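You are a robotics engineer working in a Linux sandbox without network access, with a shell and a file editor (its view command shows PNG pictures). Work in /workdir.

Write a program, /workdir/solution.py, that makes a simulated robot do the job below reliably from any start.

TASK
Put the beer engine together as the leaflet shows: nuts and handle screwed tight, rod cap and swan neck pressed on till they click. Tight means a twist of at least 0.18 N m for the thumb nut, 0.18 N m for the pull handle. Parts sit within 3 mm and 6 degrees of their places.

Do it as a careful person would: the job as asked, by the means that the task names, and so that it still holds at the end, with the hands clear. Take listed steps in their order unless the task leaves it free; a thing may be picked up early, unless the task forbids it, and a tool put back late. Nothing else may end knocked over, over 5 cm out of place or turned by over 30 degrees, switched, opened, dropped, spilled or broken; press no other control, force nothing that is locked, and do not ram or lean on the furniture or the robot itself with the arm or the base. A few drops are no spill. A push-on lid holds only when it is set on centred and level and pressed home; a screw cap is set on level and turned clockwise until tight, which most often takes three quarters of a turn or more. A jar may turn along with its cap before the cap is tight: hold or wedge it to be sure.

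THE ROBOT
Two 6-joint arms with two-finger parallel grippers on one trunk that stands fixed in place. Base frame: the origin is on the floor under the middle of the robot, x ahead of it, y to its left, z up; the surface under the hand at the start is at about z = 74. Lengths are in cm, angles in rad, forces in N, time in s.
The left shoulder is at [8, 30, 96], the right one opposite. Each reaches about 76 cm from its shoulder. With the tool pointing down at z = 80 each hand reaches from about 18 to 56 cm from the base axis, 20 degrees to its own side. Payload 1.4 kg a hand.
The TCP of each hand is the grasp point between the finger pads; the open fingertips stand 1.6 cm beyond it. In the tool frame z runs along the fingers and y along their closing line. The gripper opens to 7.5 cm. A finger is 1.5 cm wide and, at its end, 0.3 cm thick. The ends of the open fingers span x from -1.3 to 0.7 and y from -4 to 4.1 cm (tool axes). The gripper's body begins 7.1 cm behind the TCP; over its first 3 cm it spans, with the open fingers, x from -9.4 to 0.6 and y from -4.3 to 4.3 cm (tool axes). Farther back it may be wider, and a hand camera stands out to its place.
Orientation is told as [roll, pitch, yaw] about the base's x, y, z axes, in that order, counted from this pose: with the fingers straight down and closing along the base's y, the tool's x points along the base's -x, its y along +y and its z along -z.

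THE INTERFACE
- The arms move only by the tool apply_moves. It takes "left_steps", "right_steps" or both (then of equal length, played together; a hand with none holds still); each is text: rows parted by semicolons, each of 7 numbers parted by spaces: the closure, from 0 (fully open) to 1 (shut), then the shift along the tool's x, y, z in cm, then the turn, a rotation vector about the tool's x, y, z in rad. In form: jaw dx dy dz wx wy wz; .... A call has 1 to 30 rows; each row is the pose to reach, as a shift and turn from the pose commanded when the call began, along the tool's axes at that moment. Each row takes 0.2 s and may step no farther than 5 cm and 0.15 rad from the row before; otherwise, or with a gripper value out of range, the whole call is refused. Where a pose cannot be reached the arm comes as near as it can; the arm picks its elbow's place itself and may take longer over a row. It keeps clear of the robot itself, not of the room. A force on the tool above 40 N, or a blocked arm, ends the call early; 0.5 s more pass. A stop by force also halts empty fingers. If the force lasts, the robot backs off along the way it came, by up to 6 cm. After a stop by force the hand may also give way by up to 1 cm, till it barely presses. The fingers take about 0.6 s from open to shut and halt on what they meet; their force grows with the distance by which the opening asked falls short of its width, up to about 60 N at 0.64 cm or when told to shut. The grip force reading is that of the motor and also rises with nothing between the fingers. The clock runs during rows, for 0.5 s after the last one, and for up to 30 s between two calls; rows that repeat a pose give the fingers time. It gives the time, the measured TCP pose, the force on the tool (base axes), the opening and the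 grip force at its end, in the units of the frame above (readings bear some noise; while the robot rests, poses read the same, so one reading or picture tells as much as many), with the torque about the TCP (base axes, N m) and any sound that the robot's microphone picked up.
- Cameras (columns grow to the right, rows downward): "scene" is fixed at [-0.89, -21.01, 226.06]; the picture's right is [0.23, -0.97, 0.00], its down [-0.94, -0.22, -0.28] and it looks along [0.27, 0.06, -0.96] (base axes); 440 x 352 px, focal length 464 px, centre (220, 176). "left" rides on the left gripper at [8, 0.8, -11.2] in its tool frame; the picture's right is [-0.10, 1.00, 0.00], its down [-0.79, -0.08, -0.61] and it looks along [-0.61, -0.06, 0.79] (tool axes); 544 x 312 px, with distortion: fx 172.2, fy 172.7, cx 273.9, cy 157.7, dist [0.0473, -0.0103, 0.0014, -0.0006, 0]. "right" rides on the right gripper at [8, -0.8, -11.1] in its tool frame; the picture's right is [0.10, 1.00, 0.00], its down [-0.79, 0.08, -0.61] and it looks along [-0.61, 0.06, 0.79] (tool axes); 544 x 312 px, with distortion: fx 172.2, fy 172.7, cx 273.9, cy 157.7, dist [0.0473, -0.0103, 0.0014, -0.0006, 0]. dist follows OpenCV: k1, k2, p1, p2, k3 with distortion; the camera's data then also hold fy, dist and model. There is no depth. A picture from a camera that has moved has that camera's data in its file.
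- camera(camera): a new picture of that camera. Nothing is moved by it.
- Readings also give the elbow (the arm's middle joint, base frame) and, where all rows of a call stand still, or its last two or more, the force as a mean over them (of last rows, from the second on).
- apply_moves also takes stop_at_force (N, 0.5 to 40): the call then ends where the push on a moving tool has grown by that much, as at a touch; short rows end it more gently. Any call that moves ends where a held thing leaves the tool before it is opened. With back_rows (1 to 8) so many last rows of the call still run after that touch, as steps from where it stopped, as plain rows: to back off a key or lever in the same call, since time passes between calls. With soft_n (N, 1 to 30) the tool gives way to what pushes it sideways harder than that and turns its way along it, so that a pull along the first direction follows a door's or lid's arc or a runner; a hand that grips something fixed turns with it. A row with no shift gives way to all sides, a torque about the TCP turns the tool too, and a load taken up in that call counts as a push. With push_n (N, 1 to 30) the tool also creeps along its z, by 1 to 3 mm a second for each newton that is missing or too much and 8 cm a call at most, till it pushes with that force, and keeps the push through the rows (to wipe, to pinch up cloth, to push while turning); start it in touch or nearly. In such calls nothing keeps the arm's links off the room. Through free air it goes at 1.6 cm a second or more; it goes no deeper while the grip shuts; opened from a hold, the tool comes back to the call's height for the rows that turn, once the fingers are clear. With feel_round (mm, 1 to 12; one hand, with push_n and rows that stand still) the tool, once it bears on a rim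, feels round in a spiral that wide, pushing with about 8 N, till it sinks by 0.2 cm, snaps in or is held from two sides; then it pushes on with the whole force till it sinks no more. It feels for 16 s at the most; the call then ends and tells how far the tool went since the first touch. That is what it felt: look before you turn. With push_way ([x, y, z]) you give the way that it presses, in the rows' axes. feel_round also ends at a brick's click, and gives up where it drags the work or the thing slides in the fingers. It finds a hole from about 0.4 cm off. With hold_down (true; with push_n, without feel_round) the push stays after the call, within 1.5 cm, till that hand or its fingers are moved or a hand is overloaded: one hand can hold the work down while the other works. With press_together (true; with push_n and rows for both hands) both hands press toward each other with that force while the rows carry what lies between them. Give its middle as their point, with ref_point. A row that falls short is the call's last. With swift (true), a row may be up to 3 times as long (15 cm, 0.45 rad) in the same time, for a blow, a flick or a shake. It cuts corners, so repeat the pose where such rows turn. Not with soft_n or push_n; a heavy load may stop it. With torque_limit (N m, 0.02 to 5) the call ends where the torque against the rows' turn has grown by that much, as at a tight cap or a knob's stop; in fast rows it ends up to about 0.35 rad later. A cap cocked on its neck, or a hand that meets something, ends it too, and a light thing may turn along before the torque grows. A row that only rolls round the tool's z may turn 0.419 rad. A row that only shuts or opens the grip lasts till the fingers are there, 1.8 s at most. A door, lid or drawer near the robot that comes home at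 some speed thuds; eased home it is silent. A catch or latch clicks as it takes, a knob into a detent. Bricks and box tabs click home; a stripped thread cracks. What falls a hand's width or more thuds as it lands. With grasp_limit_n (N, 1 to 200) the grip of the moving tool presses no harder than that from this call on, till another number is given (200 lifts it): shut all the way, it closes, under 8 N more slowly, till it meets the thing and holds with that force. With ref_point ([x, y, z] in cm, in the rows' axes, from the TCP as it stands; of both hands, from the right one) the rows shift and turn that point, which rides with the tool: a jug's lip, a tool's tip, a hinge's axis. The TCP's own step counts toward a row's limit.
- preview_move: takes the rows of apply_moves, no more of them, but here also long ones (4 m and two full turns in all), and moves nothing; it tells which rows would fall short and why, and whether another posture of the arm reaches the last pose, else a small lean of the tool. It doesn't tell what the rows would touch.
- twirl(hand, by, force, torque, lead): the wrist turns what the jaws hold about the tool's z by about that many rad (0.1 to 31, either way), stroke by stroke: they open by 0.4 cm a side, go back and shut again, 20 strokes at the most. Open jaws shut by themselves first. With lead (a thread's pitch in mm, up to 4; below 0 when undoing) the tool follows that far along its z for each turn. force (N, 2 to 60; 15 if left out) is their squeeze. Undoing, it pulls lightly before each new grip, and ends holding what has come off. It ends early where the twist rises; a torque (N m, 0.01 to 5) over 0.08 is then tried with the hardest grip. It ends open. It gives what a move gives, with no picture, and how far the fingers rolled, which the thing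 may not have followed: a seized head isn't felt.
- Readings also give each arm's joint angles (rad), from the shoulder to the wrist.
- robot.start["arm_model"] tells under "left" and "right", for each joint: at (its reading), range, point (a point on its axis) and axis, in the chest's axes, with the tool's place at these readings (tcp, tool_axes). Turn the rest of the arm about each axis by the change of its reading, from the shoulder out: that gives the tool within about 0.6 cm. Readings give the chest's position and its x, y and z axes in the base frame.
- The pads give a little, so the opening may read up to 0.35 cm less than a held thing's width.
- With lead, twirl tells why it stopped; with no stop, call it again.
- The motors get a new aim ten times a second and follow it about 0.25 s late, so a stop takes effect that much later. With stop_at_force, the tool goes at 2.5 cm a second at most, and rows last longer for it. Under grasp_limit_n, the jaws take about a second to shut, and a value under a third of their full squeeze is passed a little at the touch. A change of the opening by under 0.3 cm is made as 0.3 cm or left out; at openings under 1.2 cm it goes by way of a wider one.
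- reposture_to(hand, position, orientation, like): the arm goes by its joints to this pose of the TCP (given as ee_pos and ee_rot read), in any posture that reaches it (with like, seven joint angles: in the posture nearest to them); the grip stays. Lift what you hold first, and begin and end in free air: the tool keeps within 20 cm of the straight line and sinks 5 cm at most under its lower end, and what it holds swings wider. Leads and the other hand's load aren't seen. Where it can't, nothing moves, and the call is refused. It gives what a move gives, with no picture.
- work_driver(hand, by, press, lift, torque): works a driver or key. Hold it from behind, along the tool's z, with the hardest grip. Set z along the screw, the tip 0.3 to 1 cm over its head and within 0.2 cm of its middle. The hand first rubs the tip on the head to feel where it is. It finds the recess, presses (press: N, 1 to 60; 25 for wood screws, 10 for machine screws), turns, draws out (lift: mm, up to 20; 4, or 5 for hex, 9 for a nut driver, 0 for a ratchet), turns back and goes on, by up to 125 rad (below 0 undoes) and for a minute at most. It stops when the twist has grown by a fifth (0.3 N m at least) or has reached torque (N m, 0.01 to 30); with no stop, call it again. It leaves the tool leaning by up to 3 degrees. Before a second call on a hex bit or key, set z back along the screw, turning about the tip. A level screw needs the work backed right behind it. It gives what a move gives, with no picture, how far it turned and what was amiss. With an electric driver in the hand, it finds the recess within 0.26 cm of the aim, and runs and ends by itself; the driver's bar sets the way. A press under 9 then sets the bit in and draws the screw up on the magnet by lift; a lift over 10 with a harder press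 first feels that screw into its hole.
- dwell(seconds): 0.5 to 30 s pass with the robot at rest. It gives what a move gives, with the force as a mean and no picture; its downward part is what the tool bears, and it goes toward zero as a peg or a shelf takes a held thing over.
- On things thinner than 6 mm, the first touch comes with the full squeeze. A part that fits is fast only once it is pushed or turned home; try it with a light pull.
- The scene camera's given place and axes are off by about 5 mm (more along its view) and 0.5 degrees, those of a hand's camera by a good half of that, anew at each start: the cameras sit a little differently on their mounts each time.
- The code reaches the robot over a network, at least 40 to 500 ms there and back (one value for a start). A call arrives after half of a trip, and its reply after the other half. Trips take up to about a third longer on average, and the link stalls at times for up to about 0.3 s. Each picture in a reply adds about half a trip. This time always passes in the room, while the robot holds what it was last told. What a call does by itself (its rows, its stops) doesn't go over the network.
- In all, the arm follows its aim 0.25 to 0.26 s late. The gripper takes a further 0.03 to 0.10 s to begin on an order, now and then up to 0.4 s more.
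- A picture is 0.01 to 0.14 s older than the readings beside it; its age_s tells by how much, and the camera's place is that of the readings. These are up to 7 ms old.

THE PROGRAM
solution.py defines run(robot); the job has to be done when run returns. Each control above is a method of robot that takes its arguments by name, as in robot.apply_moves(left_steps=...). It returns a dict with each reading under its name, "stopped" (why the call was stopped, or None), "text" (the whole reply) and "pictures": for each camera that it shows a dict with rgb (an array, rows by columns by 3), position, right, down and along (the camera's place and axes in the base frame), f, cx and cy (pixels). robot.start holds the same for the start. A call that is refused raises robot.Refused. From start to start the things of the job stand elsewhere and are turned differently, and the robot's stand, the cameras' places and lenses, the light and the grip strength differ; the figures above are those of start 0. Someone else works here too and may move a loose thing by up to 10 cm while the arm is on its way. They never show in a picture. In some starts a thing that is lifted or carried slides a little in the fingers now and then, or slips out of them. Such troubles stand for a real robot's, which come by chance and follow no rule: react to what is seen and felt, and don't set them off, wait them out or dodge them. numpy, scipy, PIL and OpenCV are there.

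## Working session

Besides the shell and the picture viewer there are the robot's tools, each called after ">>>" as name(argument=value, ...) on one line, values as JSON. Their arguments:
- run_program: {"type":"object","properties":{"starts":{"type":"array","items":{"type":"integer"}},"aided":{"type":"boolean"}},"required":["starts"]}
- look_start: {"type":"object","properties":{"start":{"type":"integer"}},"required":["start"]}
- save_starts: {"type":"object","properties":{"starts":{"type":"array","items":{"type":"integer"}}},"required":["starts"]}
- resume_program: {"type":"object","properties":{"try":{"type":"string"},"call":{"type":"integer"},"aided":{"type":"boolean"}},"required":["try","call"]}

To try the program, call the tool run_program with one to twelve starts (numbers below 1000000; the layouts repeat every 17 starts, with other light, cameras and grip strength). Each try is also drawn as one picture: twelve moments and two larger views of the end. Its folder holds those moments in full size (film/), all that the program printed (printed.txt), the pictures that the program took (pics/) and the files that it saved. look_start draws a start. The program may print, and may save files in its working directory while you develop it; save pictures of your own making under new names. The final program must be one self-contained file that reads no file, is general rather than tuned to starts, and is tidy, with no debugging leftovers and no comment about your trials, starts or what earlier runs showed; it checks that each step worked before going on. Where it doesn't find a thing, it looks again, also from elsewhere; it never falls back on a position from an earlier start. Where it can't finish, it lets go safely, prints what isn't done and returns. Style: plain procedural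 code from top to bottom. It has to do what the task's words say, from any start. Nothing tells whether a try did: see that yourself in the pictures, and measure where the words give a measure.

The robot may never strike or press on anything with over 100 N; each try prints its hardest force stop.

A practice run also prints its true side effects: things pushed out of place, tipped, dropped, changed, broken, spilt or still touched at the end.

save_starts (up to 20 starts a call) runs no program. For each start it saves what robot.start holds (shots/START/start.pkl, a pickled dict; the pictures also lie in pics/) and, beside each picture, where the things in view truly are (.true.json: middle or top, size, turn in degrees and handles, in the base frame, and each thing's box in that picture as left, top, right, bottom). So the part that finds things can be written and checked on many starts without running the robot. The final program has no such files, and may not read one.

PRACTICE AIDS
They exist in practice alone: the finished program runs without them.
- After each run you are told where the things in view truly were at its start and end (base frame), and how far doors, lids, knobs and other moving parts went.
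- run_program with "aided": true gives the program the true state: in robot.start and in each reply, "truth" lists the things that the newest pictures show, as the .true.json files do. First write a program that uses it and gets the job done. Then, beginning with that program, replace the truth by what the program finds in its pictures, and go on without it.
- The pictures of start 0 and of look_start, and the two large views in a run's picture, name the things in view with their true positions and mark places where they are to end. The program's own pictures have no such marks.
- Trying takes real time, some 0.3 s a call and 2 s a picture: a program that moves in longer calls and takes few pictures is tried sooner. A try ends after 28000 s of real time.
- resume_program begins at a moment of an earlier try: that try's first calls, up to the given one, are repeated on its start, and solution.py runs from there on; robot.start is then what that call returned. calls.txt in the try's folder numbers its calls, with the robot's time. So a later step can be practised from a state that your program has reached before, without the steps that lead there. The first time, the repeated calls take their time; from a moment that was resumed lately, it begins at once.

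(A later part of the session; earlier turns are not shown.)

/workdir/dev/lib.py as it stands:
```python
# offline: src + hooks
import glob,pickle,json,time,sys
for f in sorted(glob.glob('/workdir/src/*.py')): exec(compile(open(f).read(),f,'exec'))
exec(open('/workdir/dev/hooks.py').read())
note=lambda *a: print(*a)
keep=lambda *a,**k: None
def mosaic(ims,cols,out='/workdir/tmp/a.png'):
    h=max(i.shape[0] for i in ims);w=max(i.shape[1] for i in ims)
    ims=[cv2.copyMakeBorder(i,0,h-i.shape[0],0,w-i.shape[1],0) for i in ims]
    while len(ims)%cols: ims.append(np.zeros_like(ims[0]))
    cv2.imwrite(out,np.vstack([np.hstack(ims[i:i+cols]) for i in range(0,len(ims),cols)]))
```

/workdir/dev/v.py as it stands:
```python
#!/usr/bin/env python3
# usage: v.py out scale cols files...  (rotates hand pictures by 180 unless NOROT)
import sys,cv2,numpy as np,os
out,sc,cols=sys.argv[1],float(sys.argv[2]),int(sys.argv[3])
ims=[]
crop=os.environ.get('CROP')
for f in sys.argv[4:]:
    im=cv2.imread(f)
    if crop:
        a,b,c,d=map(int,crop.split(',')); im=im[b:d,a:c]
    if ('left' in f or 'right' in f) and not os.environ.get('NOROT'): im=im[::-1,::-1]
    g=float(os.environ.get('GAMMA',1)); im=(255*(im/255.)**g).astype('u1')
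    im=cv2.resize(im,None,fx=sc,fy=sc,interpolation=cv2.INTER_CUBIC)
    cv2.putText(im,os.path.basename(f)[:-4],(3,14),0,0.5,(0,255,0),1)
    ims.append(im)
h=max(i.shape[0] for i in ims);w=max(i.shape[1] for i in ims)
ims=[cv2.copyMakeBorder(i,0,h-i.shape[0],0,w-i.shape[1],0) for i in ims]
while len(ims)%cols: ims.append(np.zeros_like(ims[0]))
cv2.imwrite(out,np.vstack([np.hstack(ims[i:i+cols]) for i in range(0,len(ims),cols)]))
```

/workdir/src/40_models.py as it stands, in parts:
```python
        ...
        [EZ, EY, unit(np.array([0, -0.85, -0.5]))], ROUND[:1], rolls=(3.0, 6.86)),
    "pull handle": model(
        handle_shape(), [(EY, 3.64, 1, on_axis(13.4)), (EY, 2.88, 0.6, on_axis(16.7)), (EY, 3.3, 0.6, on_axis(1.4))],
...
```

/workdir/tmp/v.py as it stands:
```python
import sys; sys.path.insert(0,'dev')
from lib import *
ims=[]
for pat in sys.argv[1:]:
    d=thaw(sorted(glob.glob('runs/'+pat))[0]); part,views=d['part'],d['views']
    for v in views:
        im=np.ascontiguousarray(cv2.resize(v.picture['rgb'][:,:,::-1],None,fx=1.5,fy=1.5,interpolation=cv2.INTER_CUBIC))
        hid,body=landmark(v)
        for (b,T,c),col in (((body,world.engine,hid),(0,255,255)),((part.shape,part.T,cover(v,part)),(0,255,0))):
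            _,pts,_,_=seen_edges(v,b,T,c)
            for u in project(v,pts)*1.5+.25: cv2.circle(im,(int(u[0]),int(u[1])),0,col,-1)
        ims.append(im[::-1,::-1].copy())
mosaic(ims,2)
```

```bash
cd /workdir && OMP_NUM_THREADS=1 python3 tmp/v.py '052_start44/ck/1004_v_sight*' '052_start44/ck/1006_v_sight*' '052_start48/ck/1282_v_measure*'; for s in 18 22 23 25 30 34 36 37 41 44 45 48; do python3 dev/lg.py 52:$s | grep -A5 "PLAN pull" | grep -E "PLAN|m \[" | tail -2 | cut -c1-125 | tr '\n' ' ' | sed 's/pull handle//; s/final True width//; s/yaw[-0-9.]*//'; echo; done
```

```text
940 PLAN  right score .72  3.64 tilt 65 az 70 G [-.72 . 13.51] 957 m [8.48 1.5 19.53] z[1. -4.1]  sc [.2 .36 . .39 .5 .35] e-t [.27 -.05 -.17] tt 4 z [93.5, 112.8]  
1145 PLAN  right score .67  3.64 tilt 65 az 50 G [-1.08 . 13.8] 
906 PLAN  right score .77  3.64 tilt 60 az 60 G [-.71 . 13.58] 
1257 PLAN  right score .59  3.64 tilt 70 az 55 G [-1.11 . 13.7] 1272 m [7.91 .41 20.4] z[1.3 -1.2]  sc [. .58 . .32 .41 .25] e-t [.65 -1.29 .12] tt 1 z [94.1, 113.2]  
1046 PLAN  left score .63  3.64 tilt 65 az -0 G [-1.08 . 13.8] 1061 m [8.65 .33 20.73] z[-.4 -1.4]  sc [. .64 . .31 .48 .41] e-t [.08 .07 .05] tt 2 z [94.6, 113.7]  
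1025 PLAN  right score .96  3.64 tilt 45 az 35 G [-.64 . 13.75] 1040 m [8.14 .85 20.35] z[2. -2.8]  sc [.3 .52 . .39 .51 .33] e-t [.09 -.35 -.04] tt 4 z [94.1, 113.4]  
1417 PLAN  left score .88  3.64 tilt 50 az -0 G [-.95 . 14.06] 1433 m [9.18 .11 20.37] z[-. .7]  sc [. .5 . .37 .51 .44] e-t [-.31 .73 .1] tt 1 z [94.2, 113.3]  
984 PLAN  right score .57  3.64 tilt 70 az 55 G [-1.11 . 13.7] 999 m [8.56 -.07 20.5] z[-.9 .2]  sc [. .5 . .38 .39 .33] e-t [.22 -1.33 .03] tt 2 z [94.4, 113.5]  
962 PLAN  right score .78  3.64 tilt 55 az 45 G [-.69 . 13.64] 978 m [8.64 .15 20.72] z[-.8 .5]  sc [.19 .53 . .44 .53 .39] e-t [.4 -.62 .05] tt 1 z [94.6, 113.7]  
1111 PLAN  right score .75  3.64 tilt 60 az 55 G [-.71 . 13.58] 1126 m [8.47 .28 20.93] z[.5 -.8]  sc [.04 .57 . .41 .39 .3] e-t [.6 -.71 .05] tt 0 z [94.8, 113.9]  
1016 PLAN  right score .99  3.64 tilt 45 az 35 G [-.64 . 13.75] 1031 m [8.63 .08 20.67] z[-.4 .1]  sc [.33 .55 .27 .33 .46 .24] e-t [.04 -.4 -.01] tt 1 z [94.5, 113.6]  
1247 PLAN  right score .60  3.64 tilt 70 az 55 G [-1.11 . 13.7] 1264 m [8.27 -.18 20.05] z[1.4 -1.1]  sc [.03 .56 . .37 .53 .24] e-t [.19 -.52 -.13] tt 2 z [94.0, 113.1]  
```

View /workdir/tmp/a.png

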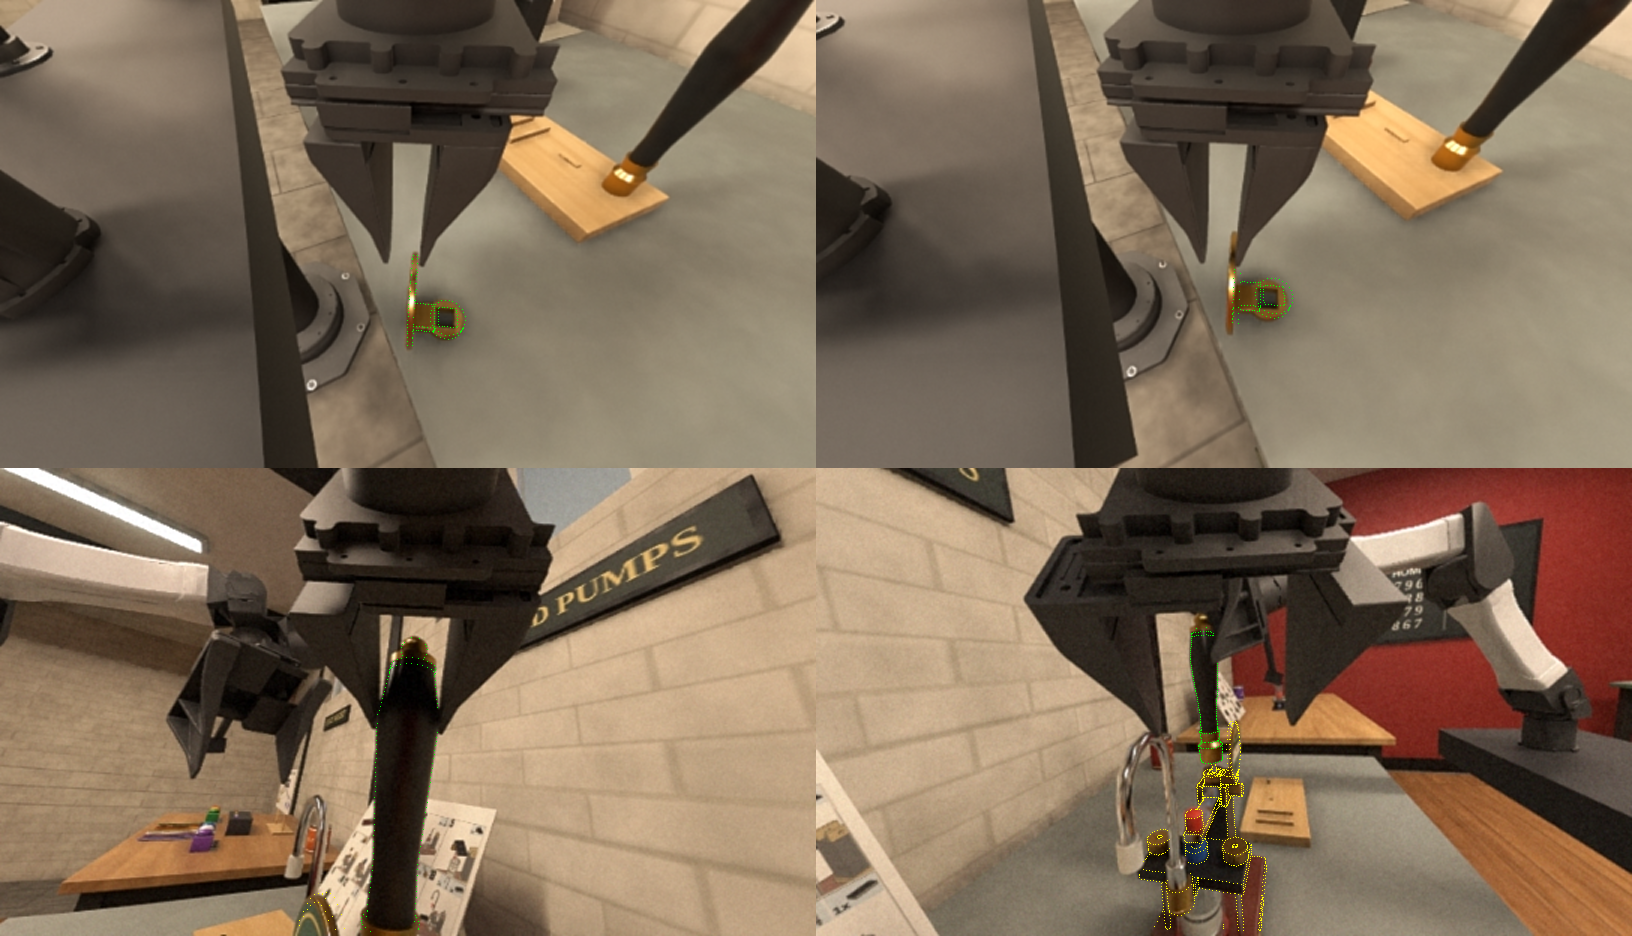

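```bash
cd /workdir && wc -l src/*.py && cat src/80_handle.py
```

```text
    90 src/00_head.py
   159 src/10_shapes.py
    37 src/20_arm.py
   174 src/30_vision.py
   175 src/40_models.py
   113 src/50_hand.py
   180 src/60_robot.py
   387 src/70_plan.py
   153 src/72_find.py
    85 src/75_calibrate.py
   158 src/78_survey.py
   202 src/80_handle.py
   145 src/85_seat.py
   198 src/86_finish.py
    41 src/88_steps.py
   136 src/90_main.py
  2433 total


# ---------------------------------------------------------------- taking and carrying parts

CAMERA_PLAY = np.array([0.12, 0.12, 0.12, 0.004, 0.004, 0.004])
SLID_PLAY = np.array([0.45, 0.08, 0.45, 0.03, 0.15, 0.03])
SEATED_PLAY = np.array([0.08, 0.08, 0.08, 0.006, 0.006, 0.015])


def centre_of(part):
    return pose(carry(part.T, [part.kind.middle])[0])


def sight(view, part, play, least):
    """Finds a resting part near where it is thought to be. A small miss is mostly the arm's own."""
    found = fit([(view, cover(view, part))], part.shape, part.T, centre_of(part), play, 5, True)
    if found.count > 20 and found.score < least * 0.6 ** part.doubts:
        part.doubts += 1
        raise Trouble(f"the {part.name} is not where it was")
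    back = pose((carry(part.T, [part.kind.middle]) - carry(found.T, [part.kind.middle]))[0] * (0.7, 0.7, 1))
    part.T, view.T, view.arm.stand = back @ found.T, back @ view.T, back @ view.arm.stand
    return found


def take(part, move):
    """Looks at a part, grips it as planned and lifts it."""
    arm, wide = move.arm, min(move.width + 1.4, OPEN)
    arm.stand, relative = arm.base, inverse(part.T) @ move.take
    before = pose(move.approach) @ move.take
    above = pose([(*(back * move.approach[:2]), up) for up in (7, 5, 3, 0) for back in (0, 0.6, 1.2)]) @ before
    travel(arm, above[np.argmax(ease(arm, above, wide, obstacles(), 1.5) > 0.5)], wide)
    found = sight(look(arm), part, (0.7, 0.7, 0.3, part.lean, part.lean, 0.1), 0.18)
    travel(arm, pose(move.approach) @ part.T @ relative)
    found = sight(look(arm), part, np.hstack([found.play, 0.06 * np.eye(6, 3)]), 0.15)
    arm.way_back = move.approach
    close = pose(0.2 * move.approach) @ part.T @ relative
    glide(arm, close, 0.9)
    learn_lag(arm, close, 0.7)
    sight(look(arm), part, np.hstack([found.play, 0.04 * np.eye(6, 3)]), 0.05)
    goal = part.T @ relative
    glide(arm, goal, 0.3)
    settle(arm, goal, 0.15, 1)
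    set_jaws(arm, 0, grasp_limit_n=part.kind.squeeze)
    if not -0.45 < arm.width - move.width < 0.25:
        raise Trouble(f"the hand shut to {arm.width} cm on the {part.name}")
    arm.load, part.in_hand, part.move, move.held = part, inverse(move.G), move, arm.width
    arm.way_back = part.lift
    glide(arm, pose(part.lift) @ goal, 1.2)
    arm.way_back, part.lift, part.lean, part.doubts = None, 2.5 * EZ, 0.008, 0


def holds(arm):
    return arm.load is not None and arm.width > arm.load.move.held - min(0.5, 0.5 * arm.load.move.held)


def grip_play(part):
    """How a held part may sit off its place in the hand; a small one is hardly turned by its weight."""
    lever = length(carry(part.in_hand, part.shape.edges[:, :3])[:, ::2]).max()
    roll = np.r_[0, 0, 0, 0.05 * (part.move.width in part.kind.rolls) * part.in_hand[:3, 2]]
    return np.linalg.cholesky(np.diag([0.15, 0.04, 0.15, 0.012, 0.005 * (lever + 1), 0.012]) ** 2 + np.outer(roll, roll))


def find_in_hand(part, views, give, expected):
    """Fits the held part to views. It is taken to have slid only where that suits them clearly better."""
    sights, tool = [(view, cover(view, part)) for view in views], views[0].tool
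    found = fit(sights, part.shape, tool @ part.in_hand, tool, give * grip_play(part), 4, True)
    for margin in (0.13, 0.04, 0.04) * int(found.score < expected):
        slid = fit(sights, part.shape, found.T, tool, np.hstack([np.diag(SLID_PLAY), grip_play(part)]), 8, True)
        if slid.score < found.score + margin / len(views):
            break
        found = slid
    part.T, part.in_hand, part.score = found.T, inverse(tool) @ found.T, found.score
    return found


def held_grips(part):
    """The grip on a held part as it was measured and on the way to the planned one, and how much each counts."""
    return between(inverse(part.in_hand), part.move.G, np.linspace(0, 1, 4)), np.full(4, part.move.width), 0.2 ** np.arange(4)


def check_grip(arm):
    if not holds(arm):
        raise Trouble(f"the {arm.load.name} slipped out of the hand")


def check_load(arm):
    """Finds how the part truly sits in the hand."""
    check_grip(arm)
    find_in_hand(arm.load, [look(arm)], 1, 0.25)


def locate(view, play, *without):
    """Corrects where a view was taken from by the engine in it; without play, as a new sighting."""
    camera = sight_engine(view) if play is None else None
    hiding, body = landmark(view, *without)
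    for doubt in [2.5 * CAMERA_PLAY] if play is None else [play, 2.5 * play]:
        if camera is None:
            found = fit([(view, hiding)], body, world.engine, pose(view.tool[:3, 3]), doubt, 4)
            camera = world.engine @ inverse(found.T) @ view.T if found.score > 0.27 and found.count > 50 else None
    if camera is not None:
        view.T, view.tool = camera, camera @ inverse(view.arm.mount)
        view.hands[0] = view.hands[0][0], view.tool


def find_hand(arm, play, *without):
    """Corrects where a hand is by the engine in a new picture of its camera."""
    view = look(arm)
    locate(view, play, *without)
    arm.stand = view.tool @ inverse(now(arm)) @ arm.stand


def measure(arm, support=None, afresh=False, bearing=False):
    """Finds both hands, the held part and what it is to sit on, all against the engine, in two new pictures.

    A hand that bears on something bends away from its readings, so its calibration stays as it is.
    """
    check_grip(arm)
    part, views = arm.load, [look(arm), look(other(arm))]
    locate(views[0], None if afresh else CAMERA_PLAY * (1, 1, 2.5 if bearing else 1, 1, 1, 1) * (1 + arm.bearing / 20))
    if afresh:
        locate(views[1], None)
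    views[1].hands[1] = views[0].hands[0]
    find_in_hand(part, views, 1.4 if afresh or bearing else 0.7, 1 if afresh else 0.8 * part.score)
    frame = pose(part.T[:3, 3])

    def play(slot, T, doubt):
        out = np.zeros((6, 28))
        out[:, 6 * slot:6 * slot + 6] = untwist(inverse(frame) @ moved(frame, T, 1e-3 * doubt.T)).T / 1e-3
        return out

    cameras = [play(slot, view.tool, 0.5 * np.diag(CAMERA_PLAY)) for slot, view in enumerate(views)]
    bodies = [(part, cameras[0] + play(2, views[0].tool, 0.6 * grip_play(part)))]
    if support:
        bodies.append((support, play(3, centre_of(support), np.diag(SEATED_PLAY))))
    pairs, columns = [], iter(np.eye(28)[24:])
    for view, camera in zip(views, cameras):
        pairs.append((view, *landmark(view, support), world.engine, -camera))
        pairs += [(view, cover(view, thing), thing.shape, thing.T,
                   own - camera + np.outer(ray_play(view, thing.shape, thing.T, frame), next(columns)))
                  for thing, own in bodies]
    found = refine(pairs, frame, np.zeros(28), (2.5, 1.6, 1.4))
    for view, camera in zip(views, cameras):
        view.tool = moved(view.tool, frame, camera @ found.x)
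        view.T = view.tool @ view.arm.mount
        if not bearing:
            view.arm.stand = view.tool @ inverse(now(view.arm)) @ view.arm.stand
    for thing, own in bodies:
        thing.T = moved(thing.T, frame, own @ found.x)
    part.in_hand, side = inverse(views[0].tool) @ part.T, len(bodies) + 2
    part.sure = found.scores[side] > 0.13 or found.counts[side] < 25
    found.views = views
    return found


def put_down(part, move):
    """Sets the held part on the table and lets go."""
    arm = move.arm
    check_load(arm)
    goal = move.place @ inverse(part.in_hand)
    travel(arm, shift(z=2) @ goal)
    glide(arm, shift(z=0.5) @ goal)
    settle(arm, shift(z=0.5) @ goal, 0.12, 1)
    glide(arm, shift(z=-0.1) @ goal, 0.3)
    let_go(arm, move, 1.2)
    part.T = move.place


def lay_aside(part, move):
    """Puts the held part on the table, wherever the present grip allows: as it rests by itself, or as nearly so as can be."""
    G, widths, worth = held_grips(part)
    for scatter in (0, 0.2, 0.4, 0.6, 1, 2):
        ups = np.repeat(part.kind.rests[:, 2, :3], 3 if scatter else 1, 0)
        places, steady = table_places(part, resting(part.shape, ups + world.chance.normal(0, scatter, ups.shape)))
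        score, tools, backs = stands(move.arm, part, places, G, widths, 2.5 * EZ, 1.2, 3)
        if score.max() > 0:
            best = np.unravel_index(np.argmax(score * steady * worth * world.chance.uniform(0.8, 1, score.shape)), score.shape)
            move.place, move.back = tools[best] @ inverse(G[best[1]]), backs[best]
            return put_down(part, move)
    raise Trouble(f"the {part.name} cannot be put down")


def let_go(arm, move, wider):
    arm.load, arm.way_back = None, move.back
    set_jaws(arm, min(move.width + wider, OPEN))
    back_off(arm)


def back_off(arm):
    """Draws the hand away from what its fingers are round."""
    way, arm.way_back = arm.way_back, None
    if way is not None:
        glide(arm, pose(way) @ now(arm), 1.0)


def free_hand(arm):
    """Draws a hand back from its work, and opens it first unless it holds its part."""
    if not holds(arm):
        arm.load = None
        if arm.way_back is not None:
            set_jaws(arm, min(arm.width + 0.8, OPEN))
    back_off(arm)
    resync(arm)
```

```bash
cd /workdir && cat src/85_seat.py src/86_finish.py
```

```text
# ---------------------------------------------------------------- seating parts

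def named(name):
    return next((thing for thing in world.things if thing.name == name), None)


def target(step, move, gap):
    """The pose of the part when it is the gap short of its seat, for one or many gaps."""
    off = np.zeros(3)
    if step.support and np.max(gap) > step.guided:
        off = (carry(step.support.T, [step.mate]) - carry(world.engine @ step.support.seat, [step.mate]))[0] * (1, 1, 0)
    return pose(off + move.aside + np.multiply.outer(gap, way_out(step))) @ move.place


def hold_at(arm, place):
    """The tool pose that puts the held part at a pose."""
    return place @ inverse(arm.load.in_hand)


def gap_of(step, move, T=None):
    """How far a pose of the part is from the seat; without a pose, by the arm's readings."""
    T = now(move.arm) @ move.arm.load.in_hand if T is None else T
    return (T - move.place)[:3, 3] @ way_out(step)


def choose_stand(part, step, move):
    """Picks how the hand will stand at the seat, by how the part truly sits in it."""
    G, widths, worth = held_grips(part)
    score, tools, backs = seat_stands(move.arm, part, step, G, widths)
    score *= worth * (length((G - G[0])[:, :3, 3]) < 0.5) * (pace(G, G[0]) < 4)
    if score.max() <= 0:
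        raise Trouble(f"the {part.name} sits badly in the hand")
    best = np.unravel_index(score.argmax(), score.shape)
    move.place, move.back, move.aside = tools[best] @ inverse(G[best[1]]), backs[best], np.zeros(3)


def bring(part, step, move):
    """Carries the part to before its seat and posts the other hand as a watcher."""
    arm, first = move.arm, step.entries[0]
    check_load(arm)
    arm.stand = arm.base
    choose_stand(part, step, move)
    hovers = first + np.array([1.5, 1.2, 0.9, 0.6])
    hover = hovers[np.argmax(slack(arm, angles(arm, hold_at(arm, target(step, move, hovers)))) > 0.02)]
    places = target(step, move, [first, 0, hover])
    tools = hold_at(arm, places)
    travel(arm, tools[2])
    swept = [turned(tools[1], places[1], angle) for angle in np.arange(1, step.sweep, 5) * 5 * DEG]
    post_watcher(other(arm), part, places[:2], [*tools, pose(move.back) @ tools[1], *swept])
    check_load(arm)
    measure(arm, step.support, afresh=True)
    move.in_hand = part.in_hand


def line_up(step, move, gap, within=0.12, rounds=3):
    """Brings the held part straight before its seat, by what both cameras show.

    It always comes in along the way to the seat, so that the joints' friction acts as it will further on.
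    """
    arm = move.arm
    for gain in (0.9, 0.6, 0.6, 0.6)[:rounds]:
        goals = hold_at(arm, target(step, move, gap + np.array([0.4, 0.25, 0.1, 0])))
        send(arm, np.concatenate([straight(now(arm), goals[0], 0.8), goals]))
        learn_lag(arm, goals[-1], gain)
        measure(arm, step.support)
        error = miss(arm.load.T, target(step, move, gap))
        if length(np.cross(error[:3], way_out(step))) < within and length(error[3:]) < 0.025:
            return


def advance(step, move, gap, most):
    """Moves the held part along its way until the readings put it at the gap, or the most force does not move it.

    A part that sticks is moved on by force, as aiming far ahead of it would bend the wrist and cock the part.
    """
    arm, way = move.arm, -way_out(step)
    (soft, strength), here = softness(arm, way), gap_of(step, move)
    told, bearing, force, gone = here, arm.bearing, arm.bearing, 0.3
    while here > gap + 0.08 and not world.clicked:
        goal = max(here - np.clip(0.25 + gone, 0.25, 0.7), gap)
        limit = max(min(most, strength) - (here - goal) / soft, 0)
        force, rows = min(force, limit), int(abs(told - goal) / 0.16) + 2
        send(arm, hold_at(arm, target(step, move, np.linspace(told, goal, rows)[1:])),
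             np.outer(np.linspace(bearing, force, rows)[1:], way))
        gone, here, told, bearing = here - gap_of(step, move), gap_of(step, move), goal, force
        if gone < 0.08 and force > limit - 1:
            return
        force = max(force + 0.8 * (here - goal) / soft + 2.3 * (gone < 0.08), 0)


def seen_gap(part, step, move):
    """Measures the gap in new pictures, as the readings miss how the arm bends and the part slides under a push."""
    measure(move.arm, step.support, bearing=True)
    return gap_of(step, move, part.T)


def enter(part, step, move, entry):
    """Tries with light touches, on a spiral round the aim, until the part has found the hole or peg at this gap."""
    for attempt in range(14):
        move.aside = (world.engine @ step.seat @ spin(EZ, 2.4 * attempt))[:3, 0] * 0.07 * (np.sign(attempt) + np.sqrt(attempt))
        line_up(step, move, entry + 0.3, rounds=2 if attempt else 3)
        if pace(inverse(part.in_hand), inverse(move.in_hand)) > 3.5:
            raise Trouble(f"the {part.name} has turned in the hand")
        for most in (7 + attempt / 4, 14, 21, 28)[:4 if step.tight else 2]:
            advance(step, move, max(entry - 0.9, -0.15), most)
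            gap = seen_gap(part, step, move)
            if gap < max(entry - 0.5, step.home) or world.clicked:
                return gap
            if gap > entry - 0.25:
                break
        if attempt > 3 and not part.sure:
            break
    raise Trouble(f"the {part.name} does not find its way in")


def insert(part, step, move):
    """Leads the part past each place where it has to enter, and on till it is home; gives the gap that is left."""
    move.arm.way_back = (step.entries[0] + 1) * way_out(step)
    gap = enter(part, step, move, step.entries[0])
    for entry in step.entries[1:]:
        advance(step, move, entry + 0.7, 10)
        gap = enter(part, step, move, entry)
    for most in (10, 18, 26, 26, 32, 32)[:6 if step.tight else 3]:
        if not world.clicked and (gap > step.home * (0.65 if step.tight else 1) or most == 10 and step.finish is release):
            with suppress(Trouble):
                advance(step, move, gap_of(step, move) - max(gap, 0) - 0.3, most)
            gap = seen_gap(part, step, move)
    if gap > step.home + 0.5 * step.pressed and not world.clicked:
        raise Trouble(f"the {part.name} does not go home")
    return gap


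def check_seat(part):
    """Finds a part that was let go at its seat with both cameras; it may sit askew."""
    views = [look(arm) for arm in world.arms]
    for view in views:
        locate(view, CAMERA_PLAY, part)
    sights = [(view, cover(view, part)) for view in views]
    found = fit(sights, part.shape, part.T, part.T @ pose(part.kind.middle), (0.12, 0.12, 0.22, 0.03, 0.03, 0.03), 5, True)
    askew = fit(sights, part.shape, part.T, part.T, (0.25, 0.25, 0.5, 0.13, 0.13, 0.06), 8, True)
    found = askew if askew.score > found.score + 0.18 else found
    part.T, found.views = found.T, views
    return found


# ---------------------------------------------------------------- making parts fast

PITCH, STROKE_LOSS, LOOSE, TIGHT = 0.1, 6 * DEG, 0.12, 0.3


def release(part, step, move):
    """Eases the push on a seated part and lets go of it."""
    glide(move.arm, hold_at(move.arm, target(step, move, gap_of(step, move, part.T))))
    let_go(move.arm, move, step.wider)


def hook(part, step, move):
    """Draws the ring's low side against the boss, lowers its high side past the boss's rim and lets it fall."""
    arm, drawn = move.arm, pose(-0.28 * unit(move.place[:3, 2] * (1, 1, 0))) @ move.place
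    level = pose(drawn[:3, 3] - 0.3 * EZ, upright_to(drawn[:3, 2]).T @ drawn[:3, :3])
    tools = hold_at(arm, between(drawn, level, np.linspace(0, 0.85, 6)))
    free = np.cumprod(ease(arm, shift(z=0.6) @ tools, move.width + step.wider, obstacles()) > 0)
    send(arm, np.concatenate([straight(now(arm), tools[0], 0.1), tools[:free.sum()]]))
    let_go(arm, move, step.wider)


def tamp(part):
    """Strokes the ring's high side down with the shut fingers, best laid across its wall, for as long as it sits askew."""
    arm, seat = part.move.arm, world.engine @ part.seat
    aside, swing, tilt = (a.ravel() * DEG for a in np.meshgrid(range(-40, 41, 10), range(0, 360, 15), range(10, 70, 5)))
    for out in (2.82, 2.72, 2.9):
        part.T = seat
        off, part.T = inverse(seat) @ check_seat(part).T, seat
        if off[2, 3] < 0.3 and off[2, 2] > np.cos(6 * DEG) or length(off[:2, 3]) > 0.8:
            return
        tips = pose(np.outer(0.3 * np.maximum(np.sin(swing), 0), EY)) @ pose([[(0, out, 3.4)], [(0, out, 2.7)], [(0, out + 0.1, 1)]])
        strokes = (seat @ spin(EZ, np.arctan2(off[0, 2], -off[1, 2]) + aside) @ tips
                   @ spin(EZ, swing) @ spin(EY, -tilt) @ pose(axes=DOWN) @ shift(-0.47, 0, -1.55))
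        score = np.min([ease(arm, shift(z=0.1) @ tools, 0, obstacles(part), 0.35) for tools in strokes], 0)
        if score.max() <= 0:
            break
        above, near, down = strokes[:, np.argmax(score * np.cos(aside) * (1.3 + np.sin(swing)))]
        set_jaws(arm, 0)
        travel(arm, above)
        arm.way_back = 2.5 * EZ
        find_hand(arm, CAMERA_PLAY, part)
        glide(arm, near, 0.3)
        learn_lag(arm, near, 0.7)
        send(arm, between(near, down, np.linspace(0, 1, 12)), np.outer(np.maximum(np.linspace(-2, 3, 12), 0), -EZ))
        back_off(arm)
    part.doubts += 1


def press(part, step, move):
    """Presses the held part on, straight and ever harder, until it clicks. The wrist may give out at the hardest pushes."""
    arm, way, across = move.arm, -way_out(step), np.zeros(3)
    goal = hold_at(arm, target(step, move, gap_of(step, move, part.T) - 0.2))
    for force in range(11, 39, 3):
        if not world.clicked:
            with suppress(Trouble):
                send(arm, [goal] * 2, force * way + across)
                across += 0.5 * (arm.force - (arm.force @ way) * way)
    if not world.clicked:
        raise Trouble(f"the {part.name} does not click")
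    seen_gap(part, step, move)
    release(part, step, move)


def hand_at(move, angle):
    """The tool round a threaded part, after one or many clockwise turns."""
    return turned(move.place @ shift(z=0.15) @ move.G, move.place, angle)


def turning_arc(part, move):
    """The turns between which the open hand keeps clear."""
    turns = np.arange(-10, 76, 2.5) * DEG
    free = ease(move.arm, hand_at(move, turns), move.width + 0.7, obstacles(part))
    blocked = free < min(0.45, 0.8 * free[4])
    turns = turns[~blocked & (np.cumsum(blocked) == np.cumsum(blocked)[4])]
    return turns[0], max(turns[-1], turns[0] + 12 * DEG)


def start_thread(part, step, move):
    """Sets the held part on its thread, gives it a first turn and opens the hand round it."""
    arm = move.arm
    advance(step, move, gap_of(step, move) - 0.5, 8)
    tool = hold_at(arm, target(step, move, seen_gap(part, step, move)))
    move.place, move.held, arm.load, arm.way_back = target(step, move, 0), arm.width, None, move.back
    send(arm, turned(tool, move.place, np.arange(0, turning_arc(part, move)[1], 4 * DEG)))
    set_jaws(arm, move.width + 0.6)


def wind(part, move, way):
    """Turns a part by about this way down its thread, in light strokes; ends open."""
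    sense, angle = np.sign(way), abs(way) / PITCH * 2 * np.pi
    start, end = turning_arc(part, move)[::int(sense)]
    count = int(angle / (abs(end - start) - STROKE_LOSS)) + 1
    forth = np.linspace(start, start + sense * (angle / count + STROKE_LOSS), int(abs(end - start) / 0.14) + 2)
    stroke = np.r_[forth[-2::-1], start - 0.01 * sense, forth[1:], forth[-1] + 0.01 * sense]
    wide, shut = 1 - (move.width + 0.6) / OPEN, 1 - (move.held - 0.17) / OPEN
    jaws, each = np.r_[[wide] * (len(forth) - 1), [shut] * len(forth), wide], max(30 // len(stroke), 1)
    glide(move.arm, hand_at(move, forth[-1]))
    for done in range(0, count, each):
        repeats = min(each, count - done)
        send(move.arm, hand_at(move, np.tile(stroke, repeats)), jaws=np.tile(jaws, repeats), grasp_limit_n=200)
        learn_lag(move.arm, hand_at(move, stroke[-1]), 0.3)
    part.T = shift(z=-way) @ part.T


def thread_gap(part, move):
    """How far a part on its thread still is from its seat."""
    found = check_seat(part)
    off = inverse(move.place) @ found.T
    if found.score < 0.08 or length(off[:2, 3]) > 0.6 or off[2, 2] < np.cos(9 * DEG):
        raise Trouble(f"the {part.name} is not on its thread")
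    part.T = move.place @ shift(z=off[2, 3])
    return off[2, 3]


def run_down(part, move):
    """Turns a part down its thread until it is nearly seated."""
    gap = thread_gap(part, move)
    for _ in range(int(gap / 0.15) + 3):
        way = min(gap - LOOSE, 0.2)
        if way > 0.025:
            wind(part, move, way)
            gap = (gap - way + thread_gap(part, move)) / 2
    if gap > LOOSE + 0.2:
        part.doubts += 1
        raise Trouble(f"the {part.name} does not run down its thread")


def tighten(part, move, torque):
    """Turns a part with the hardest grip until it stands up to the torque right at the start of a stroke."""
    arm, (start, end) = move.arm, turning_arc(part, move)
    for _ in range(int(25 / (end - start)) + 3):
        glide(arm, hand_at(move, start))
        settle(arm, hand_at(move, start), 0.1, 1)
        set_jaws(arm, 0, grasp_limit_n=200)
        if arm.width < move.held - 0.5:
            raise Trouble(f"the hand missed the {part.name}")
        before = now(arm)
        tight = (send(arm, hand_at(move, start + np.arange(1, 6) * 1.2 * DEG), torque_limit=torque)["stopped"]
                 or send(arm, hand_at(move, np.arange(start + 7 * DEG, end, 2 * DEG)[:30]), torque_limit=0.8 * torque)["stopped"]
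                 and abs(miss(before, now(arm))[5]) < 10 * DEG)
        set_jaws(arm, move.width + 0.6)
        if tight:
            return
    raise Trouble(f"the {part.name} does not get tight")


def leave(move):
    """Takes the open hand off a threaded part."""
    glide(move.arm, hand_at(move, 0))
    back_off(move.arm)
    resync(move.arm)


def reach_for(part, move):
    """Brings the open hand back round a threaded part, and the other hand to where it sees it."""
    arm, tool = move.arm, hand_at(move, 0)
    arm.stand = arm.base
    travel(arm, pose(move.back) @ tool, min(move.width + 0.8, OPEN))
    post_watcher(other(arm), part, part.T[None], [*hand_at(move, np.linspace(*turning_arc(part, move), 4)), now(arm)])
    arm.way_back = move.back
    for share, play in ((0.4, None), (0, CAMERA_PLAY)):
        find_hand(arm, play, part)
        glide(arm, pose(share * move.back) @ tool, 0.7)
        learn_lag(arm, pose(share * move.back) @ tool, 0.7)


def screw(part, torque=0):
    """Runs a part down its thread, and tightens it if a torque is given; ends with the hand round it."""
    if part.move.arm.way_back is None:
        reach_for(part, part.move)
    run_down(part, part.move)
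    if torque:
        tighten(part, part.move, torque)


def screw_loosely(part):
    """Runs the first nut down to just above the head, which it would lever up if it bore on it alone."""
    screw(part)
    head = named("cylinder head")
    dip, head.T = -(inverse(world.engine) @ check_seat(head).T)[2, 1], world.engine @ head.seat
    if dip > 1.5 * DEG:
        wind(part, part.move, -0.8 * dip - 0.05)
    leave(part.move)


def screw_pair(part):
    """Makes the second nut snug, then tightens the first and the second in turn."""
    first = next(thing for thing in world.things if thing.name == part.name and thing is not part)
    for nut, torque in ((part, 0.4 * TIGHT), (first, TIGHT), (part, TIGHT)):
        screw(nut, torque)
        leave(nut.move)


def screw_tight(part):
    screw(part, TIGHT)
    leave(part.move)
```

```bash
cd /workdir && cat src/88_steps.py src/90_main.py
```

```text
# ---------------------------------------------------------------- the leaflet's steps

def new_step(name, seat, entries, home=0.25, finish=release, fasten=None, wider=0.7, on=None, mate=None, guided=-9,
             leans=np.eye(4)[None], tight=False):
    """A step puts a part on its seat, a pose in the engine frame, coming in along the seat's z.

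    Entries are the distances from the seat at which it has to find a hole or a peg, and it is home when
    it is that near. Where it goes onto another part, the mate is the point of that part which it meets,
    and which guides it down to the given distance. A tight part may need a firm push all the way.
    """
    return SimpleNamespace(name=name, seat=seat, entries=entries, home=home, finish=finish, fasten=fasten, wider=wider,
                           on=on, mate=mate, guided=guided, leans=leans, tight=tight, pressed=finish is press,
                           sweep=16 if finish is start_thread else 1)


def hinged(*degrees):
    """Leans about a part's near edge."""
    return shift(y=-2.8) @ spin(EX, np.array(degrees) * DEG) @ shift(y=2.8)


STEPS = [
    new_step("sealing ring", shift(z=2.07), [0.45], 0.3, hook, tamp, wider=0.9,
             leans=ROUND[::4] @ shift(0, -0.2, 1.45) @ spin(EX, 7 * DEG)),
    new_step("inlet poppet", shift(z=2.5), [1.02], wider=0.6),
    new_step("pump cylinder", shift(z=2.57), [0.95], wider=0.8),
    new_step("piston", shift(z=3.78), [6.3], 0.35, wider=0.8, on="pump cylinder", mate=(0, 0, 7.5), tight=True),
    new_step("cylinder head", shift(z=9.76), [6.0, 2.49], wider=0.8),
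    new_step("thumb nut", shift(0, STUD, 11.31), [1.3], 0.95, start_thread, screw_loosely),
    new_step("thumb nut", shift(0, -STUD, 11.31), [1.3], 0.95, start_thread, screw_pair),
    new_step("gland bush", shift(z=10.32), [5.48, 3.18, 0.98], on="piston", mate=(0, 0, 11), guided=1.8, tight=True),
    new_step("rocker arm", shift(POST, 0, 13.56), [2.35], 0.3),
    new_step("rod cap", shift(z=14.62), [1.2], 0.8, press, on="piston", mate=(0, 0, 11.9)),
    new_step("pivot pin", shift(POST, 2.39, 14.74) @ SIDEWAYS, [4.45], tight=True),
    new_step("drip catcher", shift(TRAY, 0, 2.07), [0.62], leans=hinged(0, 5, 10, 15, 20)),
    new_step("swan neck", shift(OUTLET, 0, 10.76), [1.57], 0.3, press, wider=0.8, on="cylinder head", mate=(OUTLET, 0, 2.5)),
    new_step("pump clip", shift(POST, 0, 15.91), [2.78, 1.14], 0.35, on="rocker arm", mate=(0, 0, 3.5),
             leans=np.concatenate([hinged(0, 3) @ spin(EZ, yaw * DEG) for yaw in (-3, 0, 3)])),
    new_step("pull handle", shift(POST, 0, 17.12), [1.57], 1.0, start_thread, screw_tight, on="rocker arm", mate=(0, 0, 5)),
]


# ---------------------------------------------------------------- the job

def fetch(part, step):
    """Takes a part in a grip that can bring it to its seat, putting it down and gripping it anew where needed."""
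    for _ in range(4):
        calibrate()
        move = plan_move(part, step)
        part.failures.append(move)
        take(part, move)
        part.failures.pop()
        if move.final:
            return
        put_down(part, move)
    raise Trouble(f"no grip brings the {part.name} to its place")


def is_home(step, found):
    """Whether a fit shows a part on its seat. The ring may lean round the boss, as the cylinder pushes it down."""
    off = inverse(world.engine @ step.seat) @ found.T
    leaning = step.fasten is tamp and length(off[:2, 3]) < 0.25 and off[2, 3] < 1.15
    askew = length(untwist(off @ KINDS[step.name].spins)[:, 3:]).min()
    return found.score > 0.1 and (leaning or length(off[:2, 3]) < 0.5 and abs(off[2, 3]) < 0.38 and askew < 9 * DEG)


def find_at_seat(part, step):
    """The best fit, in pictures from near by, of a part that is on its seat or stuck on its way there."""
    part.T = world.engine @ step.seat
    views = close_views(part)
    for view in views:
        locate(view, CAMERA_PLAY, part)
    read_colours(views, part)
    places = pose(np.outer(np.arange(0, step.entries[0] + 0.8, 0.6), way_out(step))) @ part.T
    straight_on, askew = (examine(views, part, places, (0.12, 0.12, 0.2, lean, lean, 0.04))[0] for lean in (0.02, 0.12))
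    return askew if askew.score > straight_on.score + 0.06 else straight_on


def find_again(part, step):
    """Looks for a part that no hand holds: at its seat if it was last near there, and then all over the table."""
    calibrate()
    last, seat, part.placed = part.T, world.engine @ step.seat, False
    found = find_at_seat(part, step) if length((last - seat)[:3, 3]) < step.entries[0] + 3 else SimpleNamespace(merit=0)
    if found.merit < 0.25:
        views = survey(table_views)
        learn_from(views)
        read_colours(views, part)
        look_closer(part, rank(views, part, [*guesses(views, part)] + [last] * (not found.merit)))
        if part.sure and part.merit > 1.3 * found.merit:
            if length((part.T - last)[:3, 3]) > 1.5:
                part.failures, part.lift, part.doubts = [], 2.5 * EZ, 0
            return
    if found.merit < 0.1:
        part.T = last
        raise Trouble(f"the {part.name} is not in sight")
    off = inverse(seat) @ found.T
    caught = length(off[:2, 3]) < 0.6 and off[2, 3] < 1.2 and (off[2, 2] > np.cos(9 * DEG) or step.fasten is tamp)
    part.placed = caught and part.doubts < 2 if step.fasten else is_home(step, found) and world.clicked >= step.pressed
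    part.T, part.sure, part.lift, part.lean = found.T, True, (step.entries[0] + 1.5 - off[2, 3]) * way_out(step), 0.04


def recover(part, step):
    """After a mishap, draws the hands back. A part that sits well in the hand gets a second try; any other is looked for."""
    for arm in world.arms:
        if arm.load and world.clicked:
            let_go(arm, part.move, step.wider)
        free_hand(arm)
    if any(arm.load for arm in world.arms):
        part.failures.append(part.move)
        if sum(move is part.move for move in part.failures) > part.sure:
            lay_aside(part, part.move)
            look_closer(part, [SimpleNamespace(T=part.T, merit=1)])
    else:
        for arm in world.arms:
            park(arm)
        find_again(part, step)


def carry_out(step, part):
    """Does one step of the leaflet and checks it, with several attempts."""
    part.seat, step.support, world.clicked = step.seat, named(step.on), False
    for attempt in range(9):
        try:
            if attempt or not part.sure:
                recover(part, step)
            if not part.placed:
                if not any(arm.load for arm in world.arms):
                    fetch(part, step)
                bring(part, step, part.move)
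                insert(part, step, part.move)
                step.finish(part, step, part.move)
                part.placed, part.T = True, part.T if step.fasten else world.engine @ step.seat
            if step.fasten:
                step.fasten(part)
            if not is_home(step, check_seat(part)):
                raise Trouble(f"the {part.name} is not on its seat")
            part.T = world.engine @ step.seat
            return
        except MISHAPS as trouble:
            print(f"{step.name}: {trouble}")
    raise Trouble(f"the {step.name} could not be fitted")


def clear_hands():
    """Puts down whatever is still held and takes both arms away."""
    for action in (free_hand, lambda arm: arm.load and lay_aside(arm.load, arm.load.move), park):
        for arm in world.arms:
            try:
                action(arm)
            except MISHAPS as trouble:
                print(f"clearing the hands: {trouble}")


def begin(robot):
    """Sets up the arms' records and surveys the table, again from elsewhere if something is not found."""
    world.robot, world.chance = robot, np.random.default_rng(0)
    world.arms = [new_arm(side, robot.start) for side in ("left", "right")]
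    for _ in range(3):
        try:
            return get_bearings()
        except MISHAPS as trouble:
            print(f"survey: {trouble}")
    raise Trouble("the things were not found")


def run(robot):
    steps = list(STEPS)
    try:
        begin(robot)
        while steps:
            carry_out(steps[0], next(thing for thing in world.things if thing.name == steps[0].name and not thing.placed))
            steps.pop(0)
        print("The beer engine is put together.")
    except Trouble as trouble:
        print(f"Stopped, as {trouble}. Not fitted: {', '.join(step.name for step in steps)}.")
    clear_hands()
```

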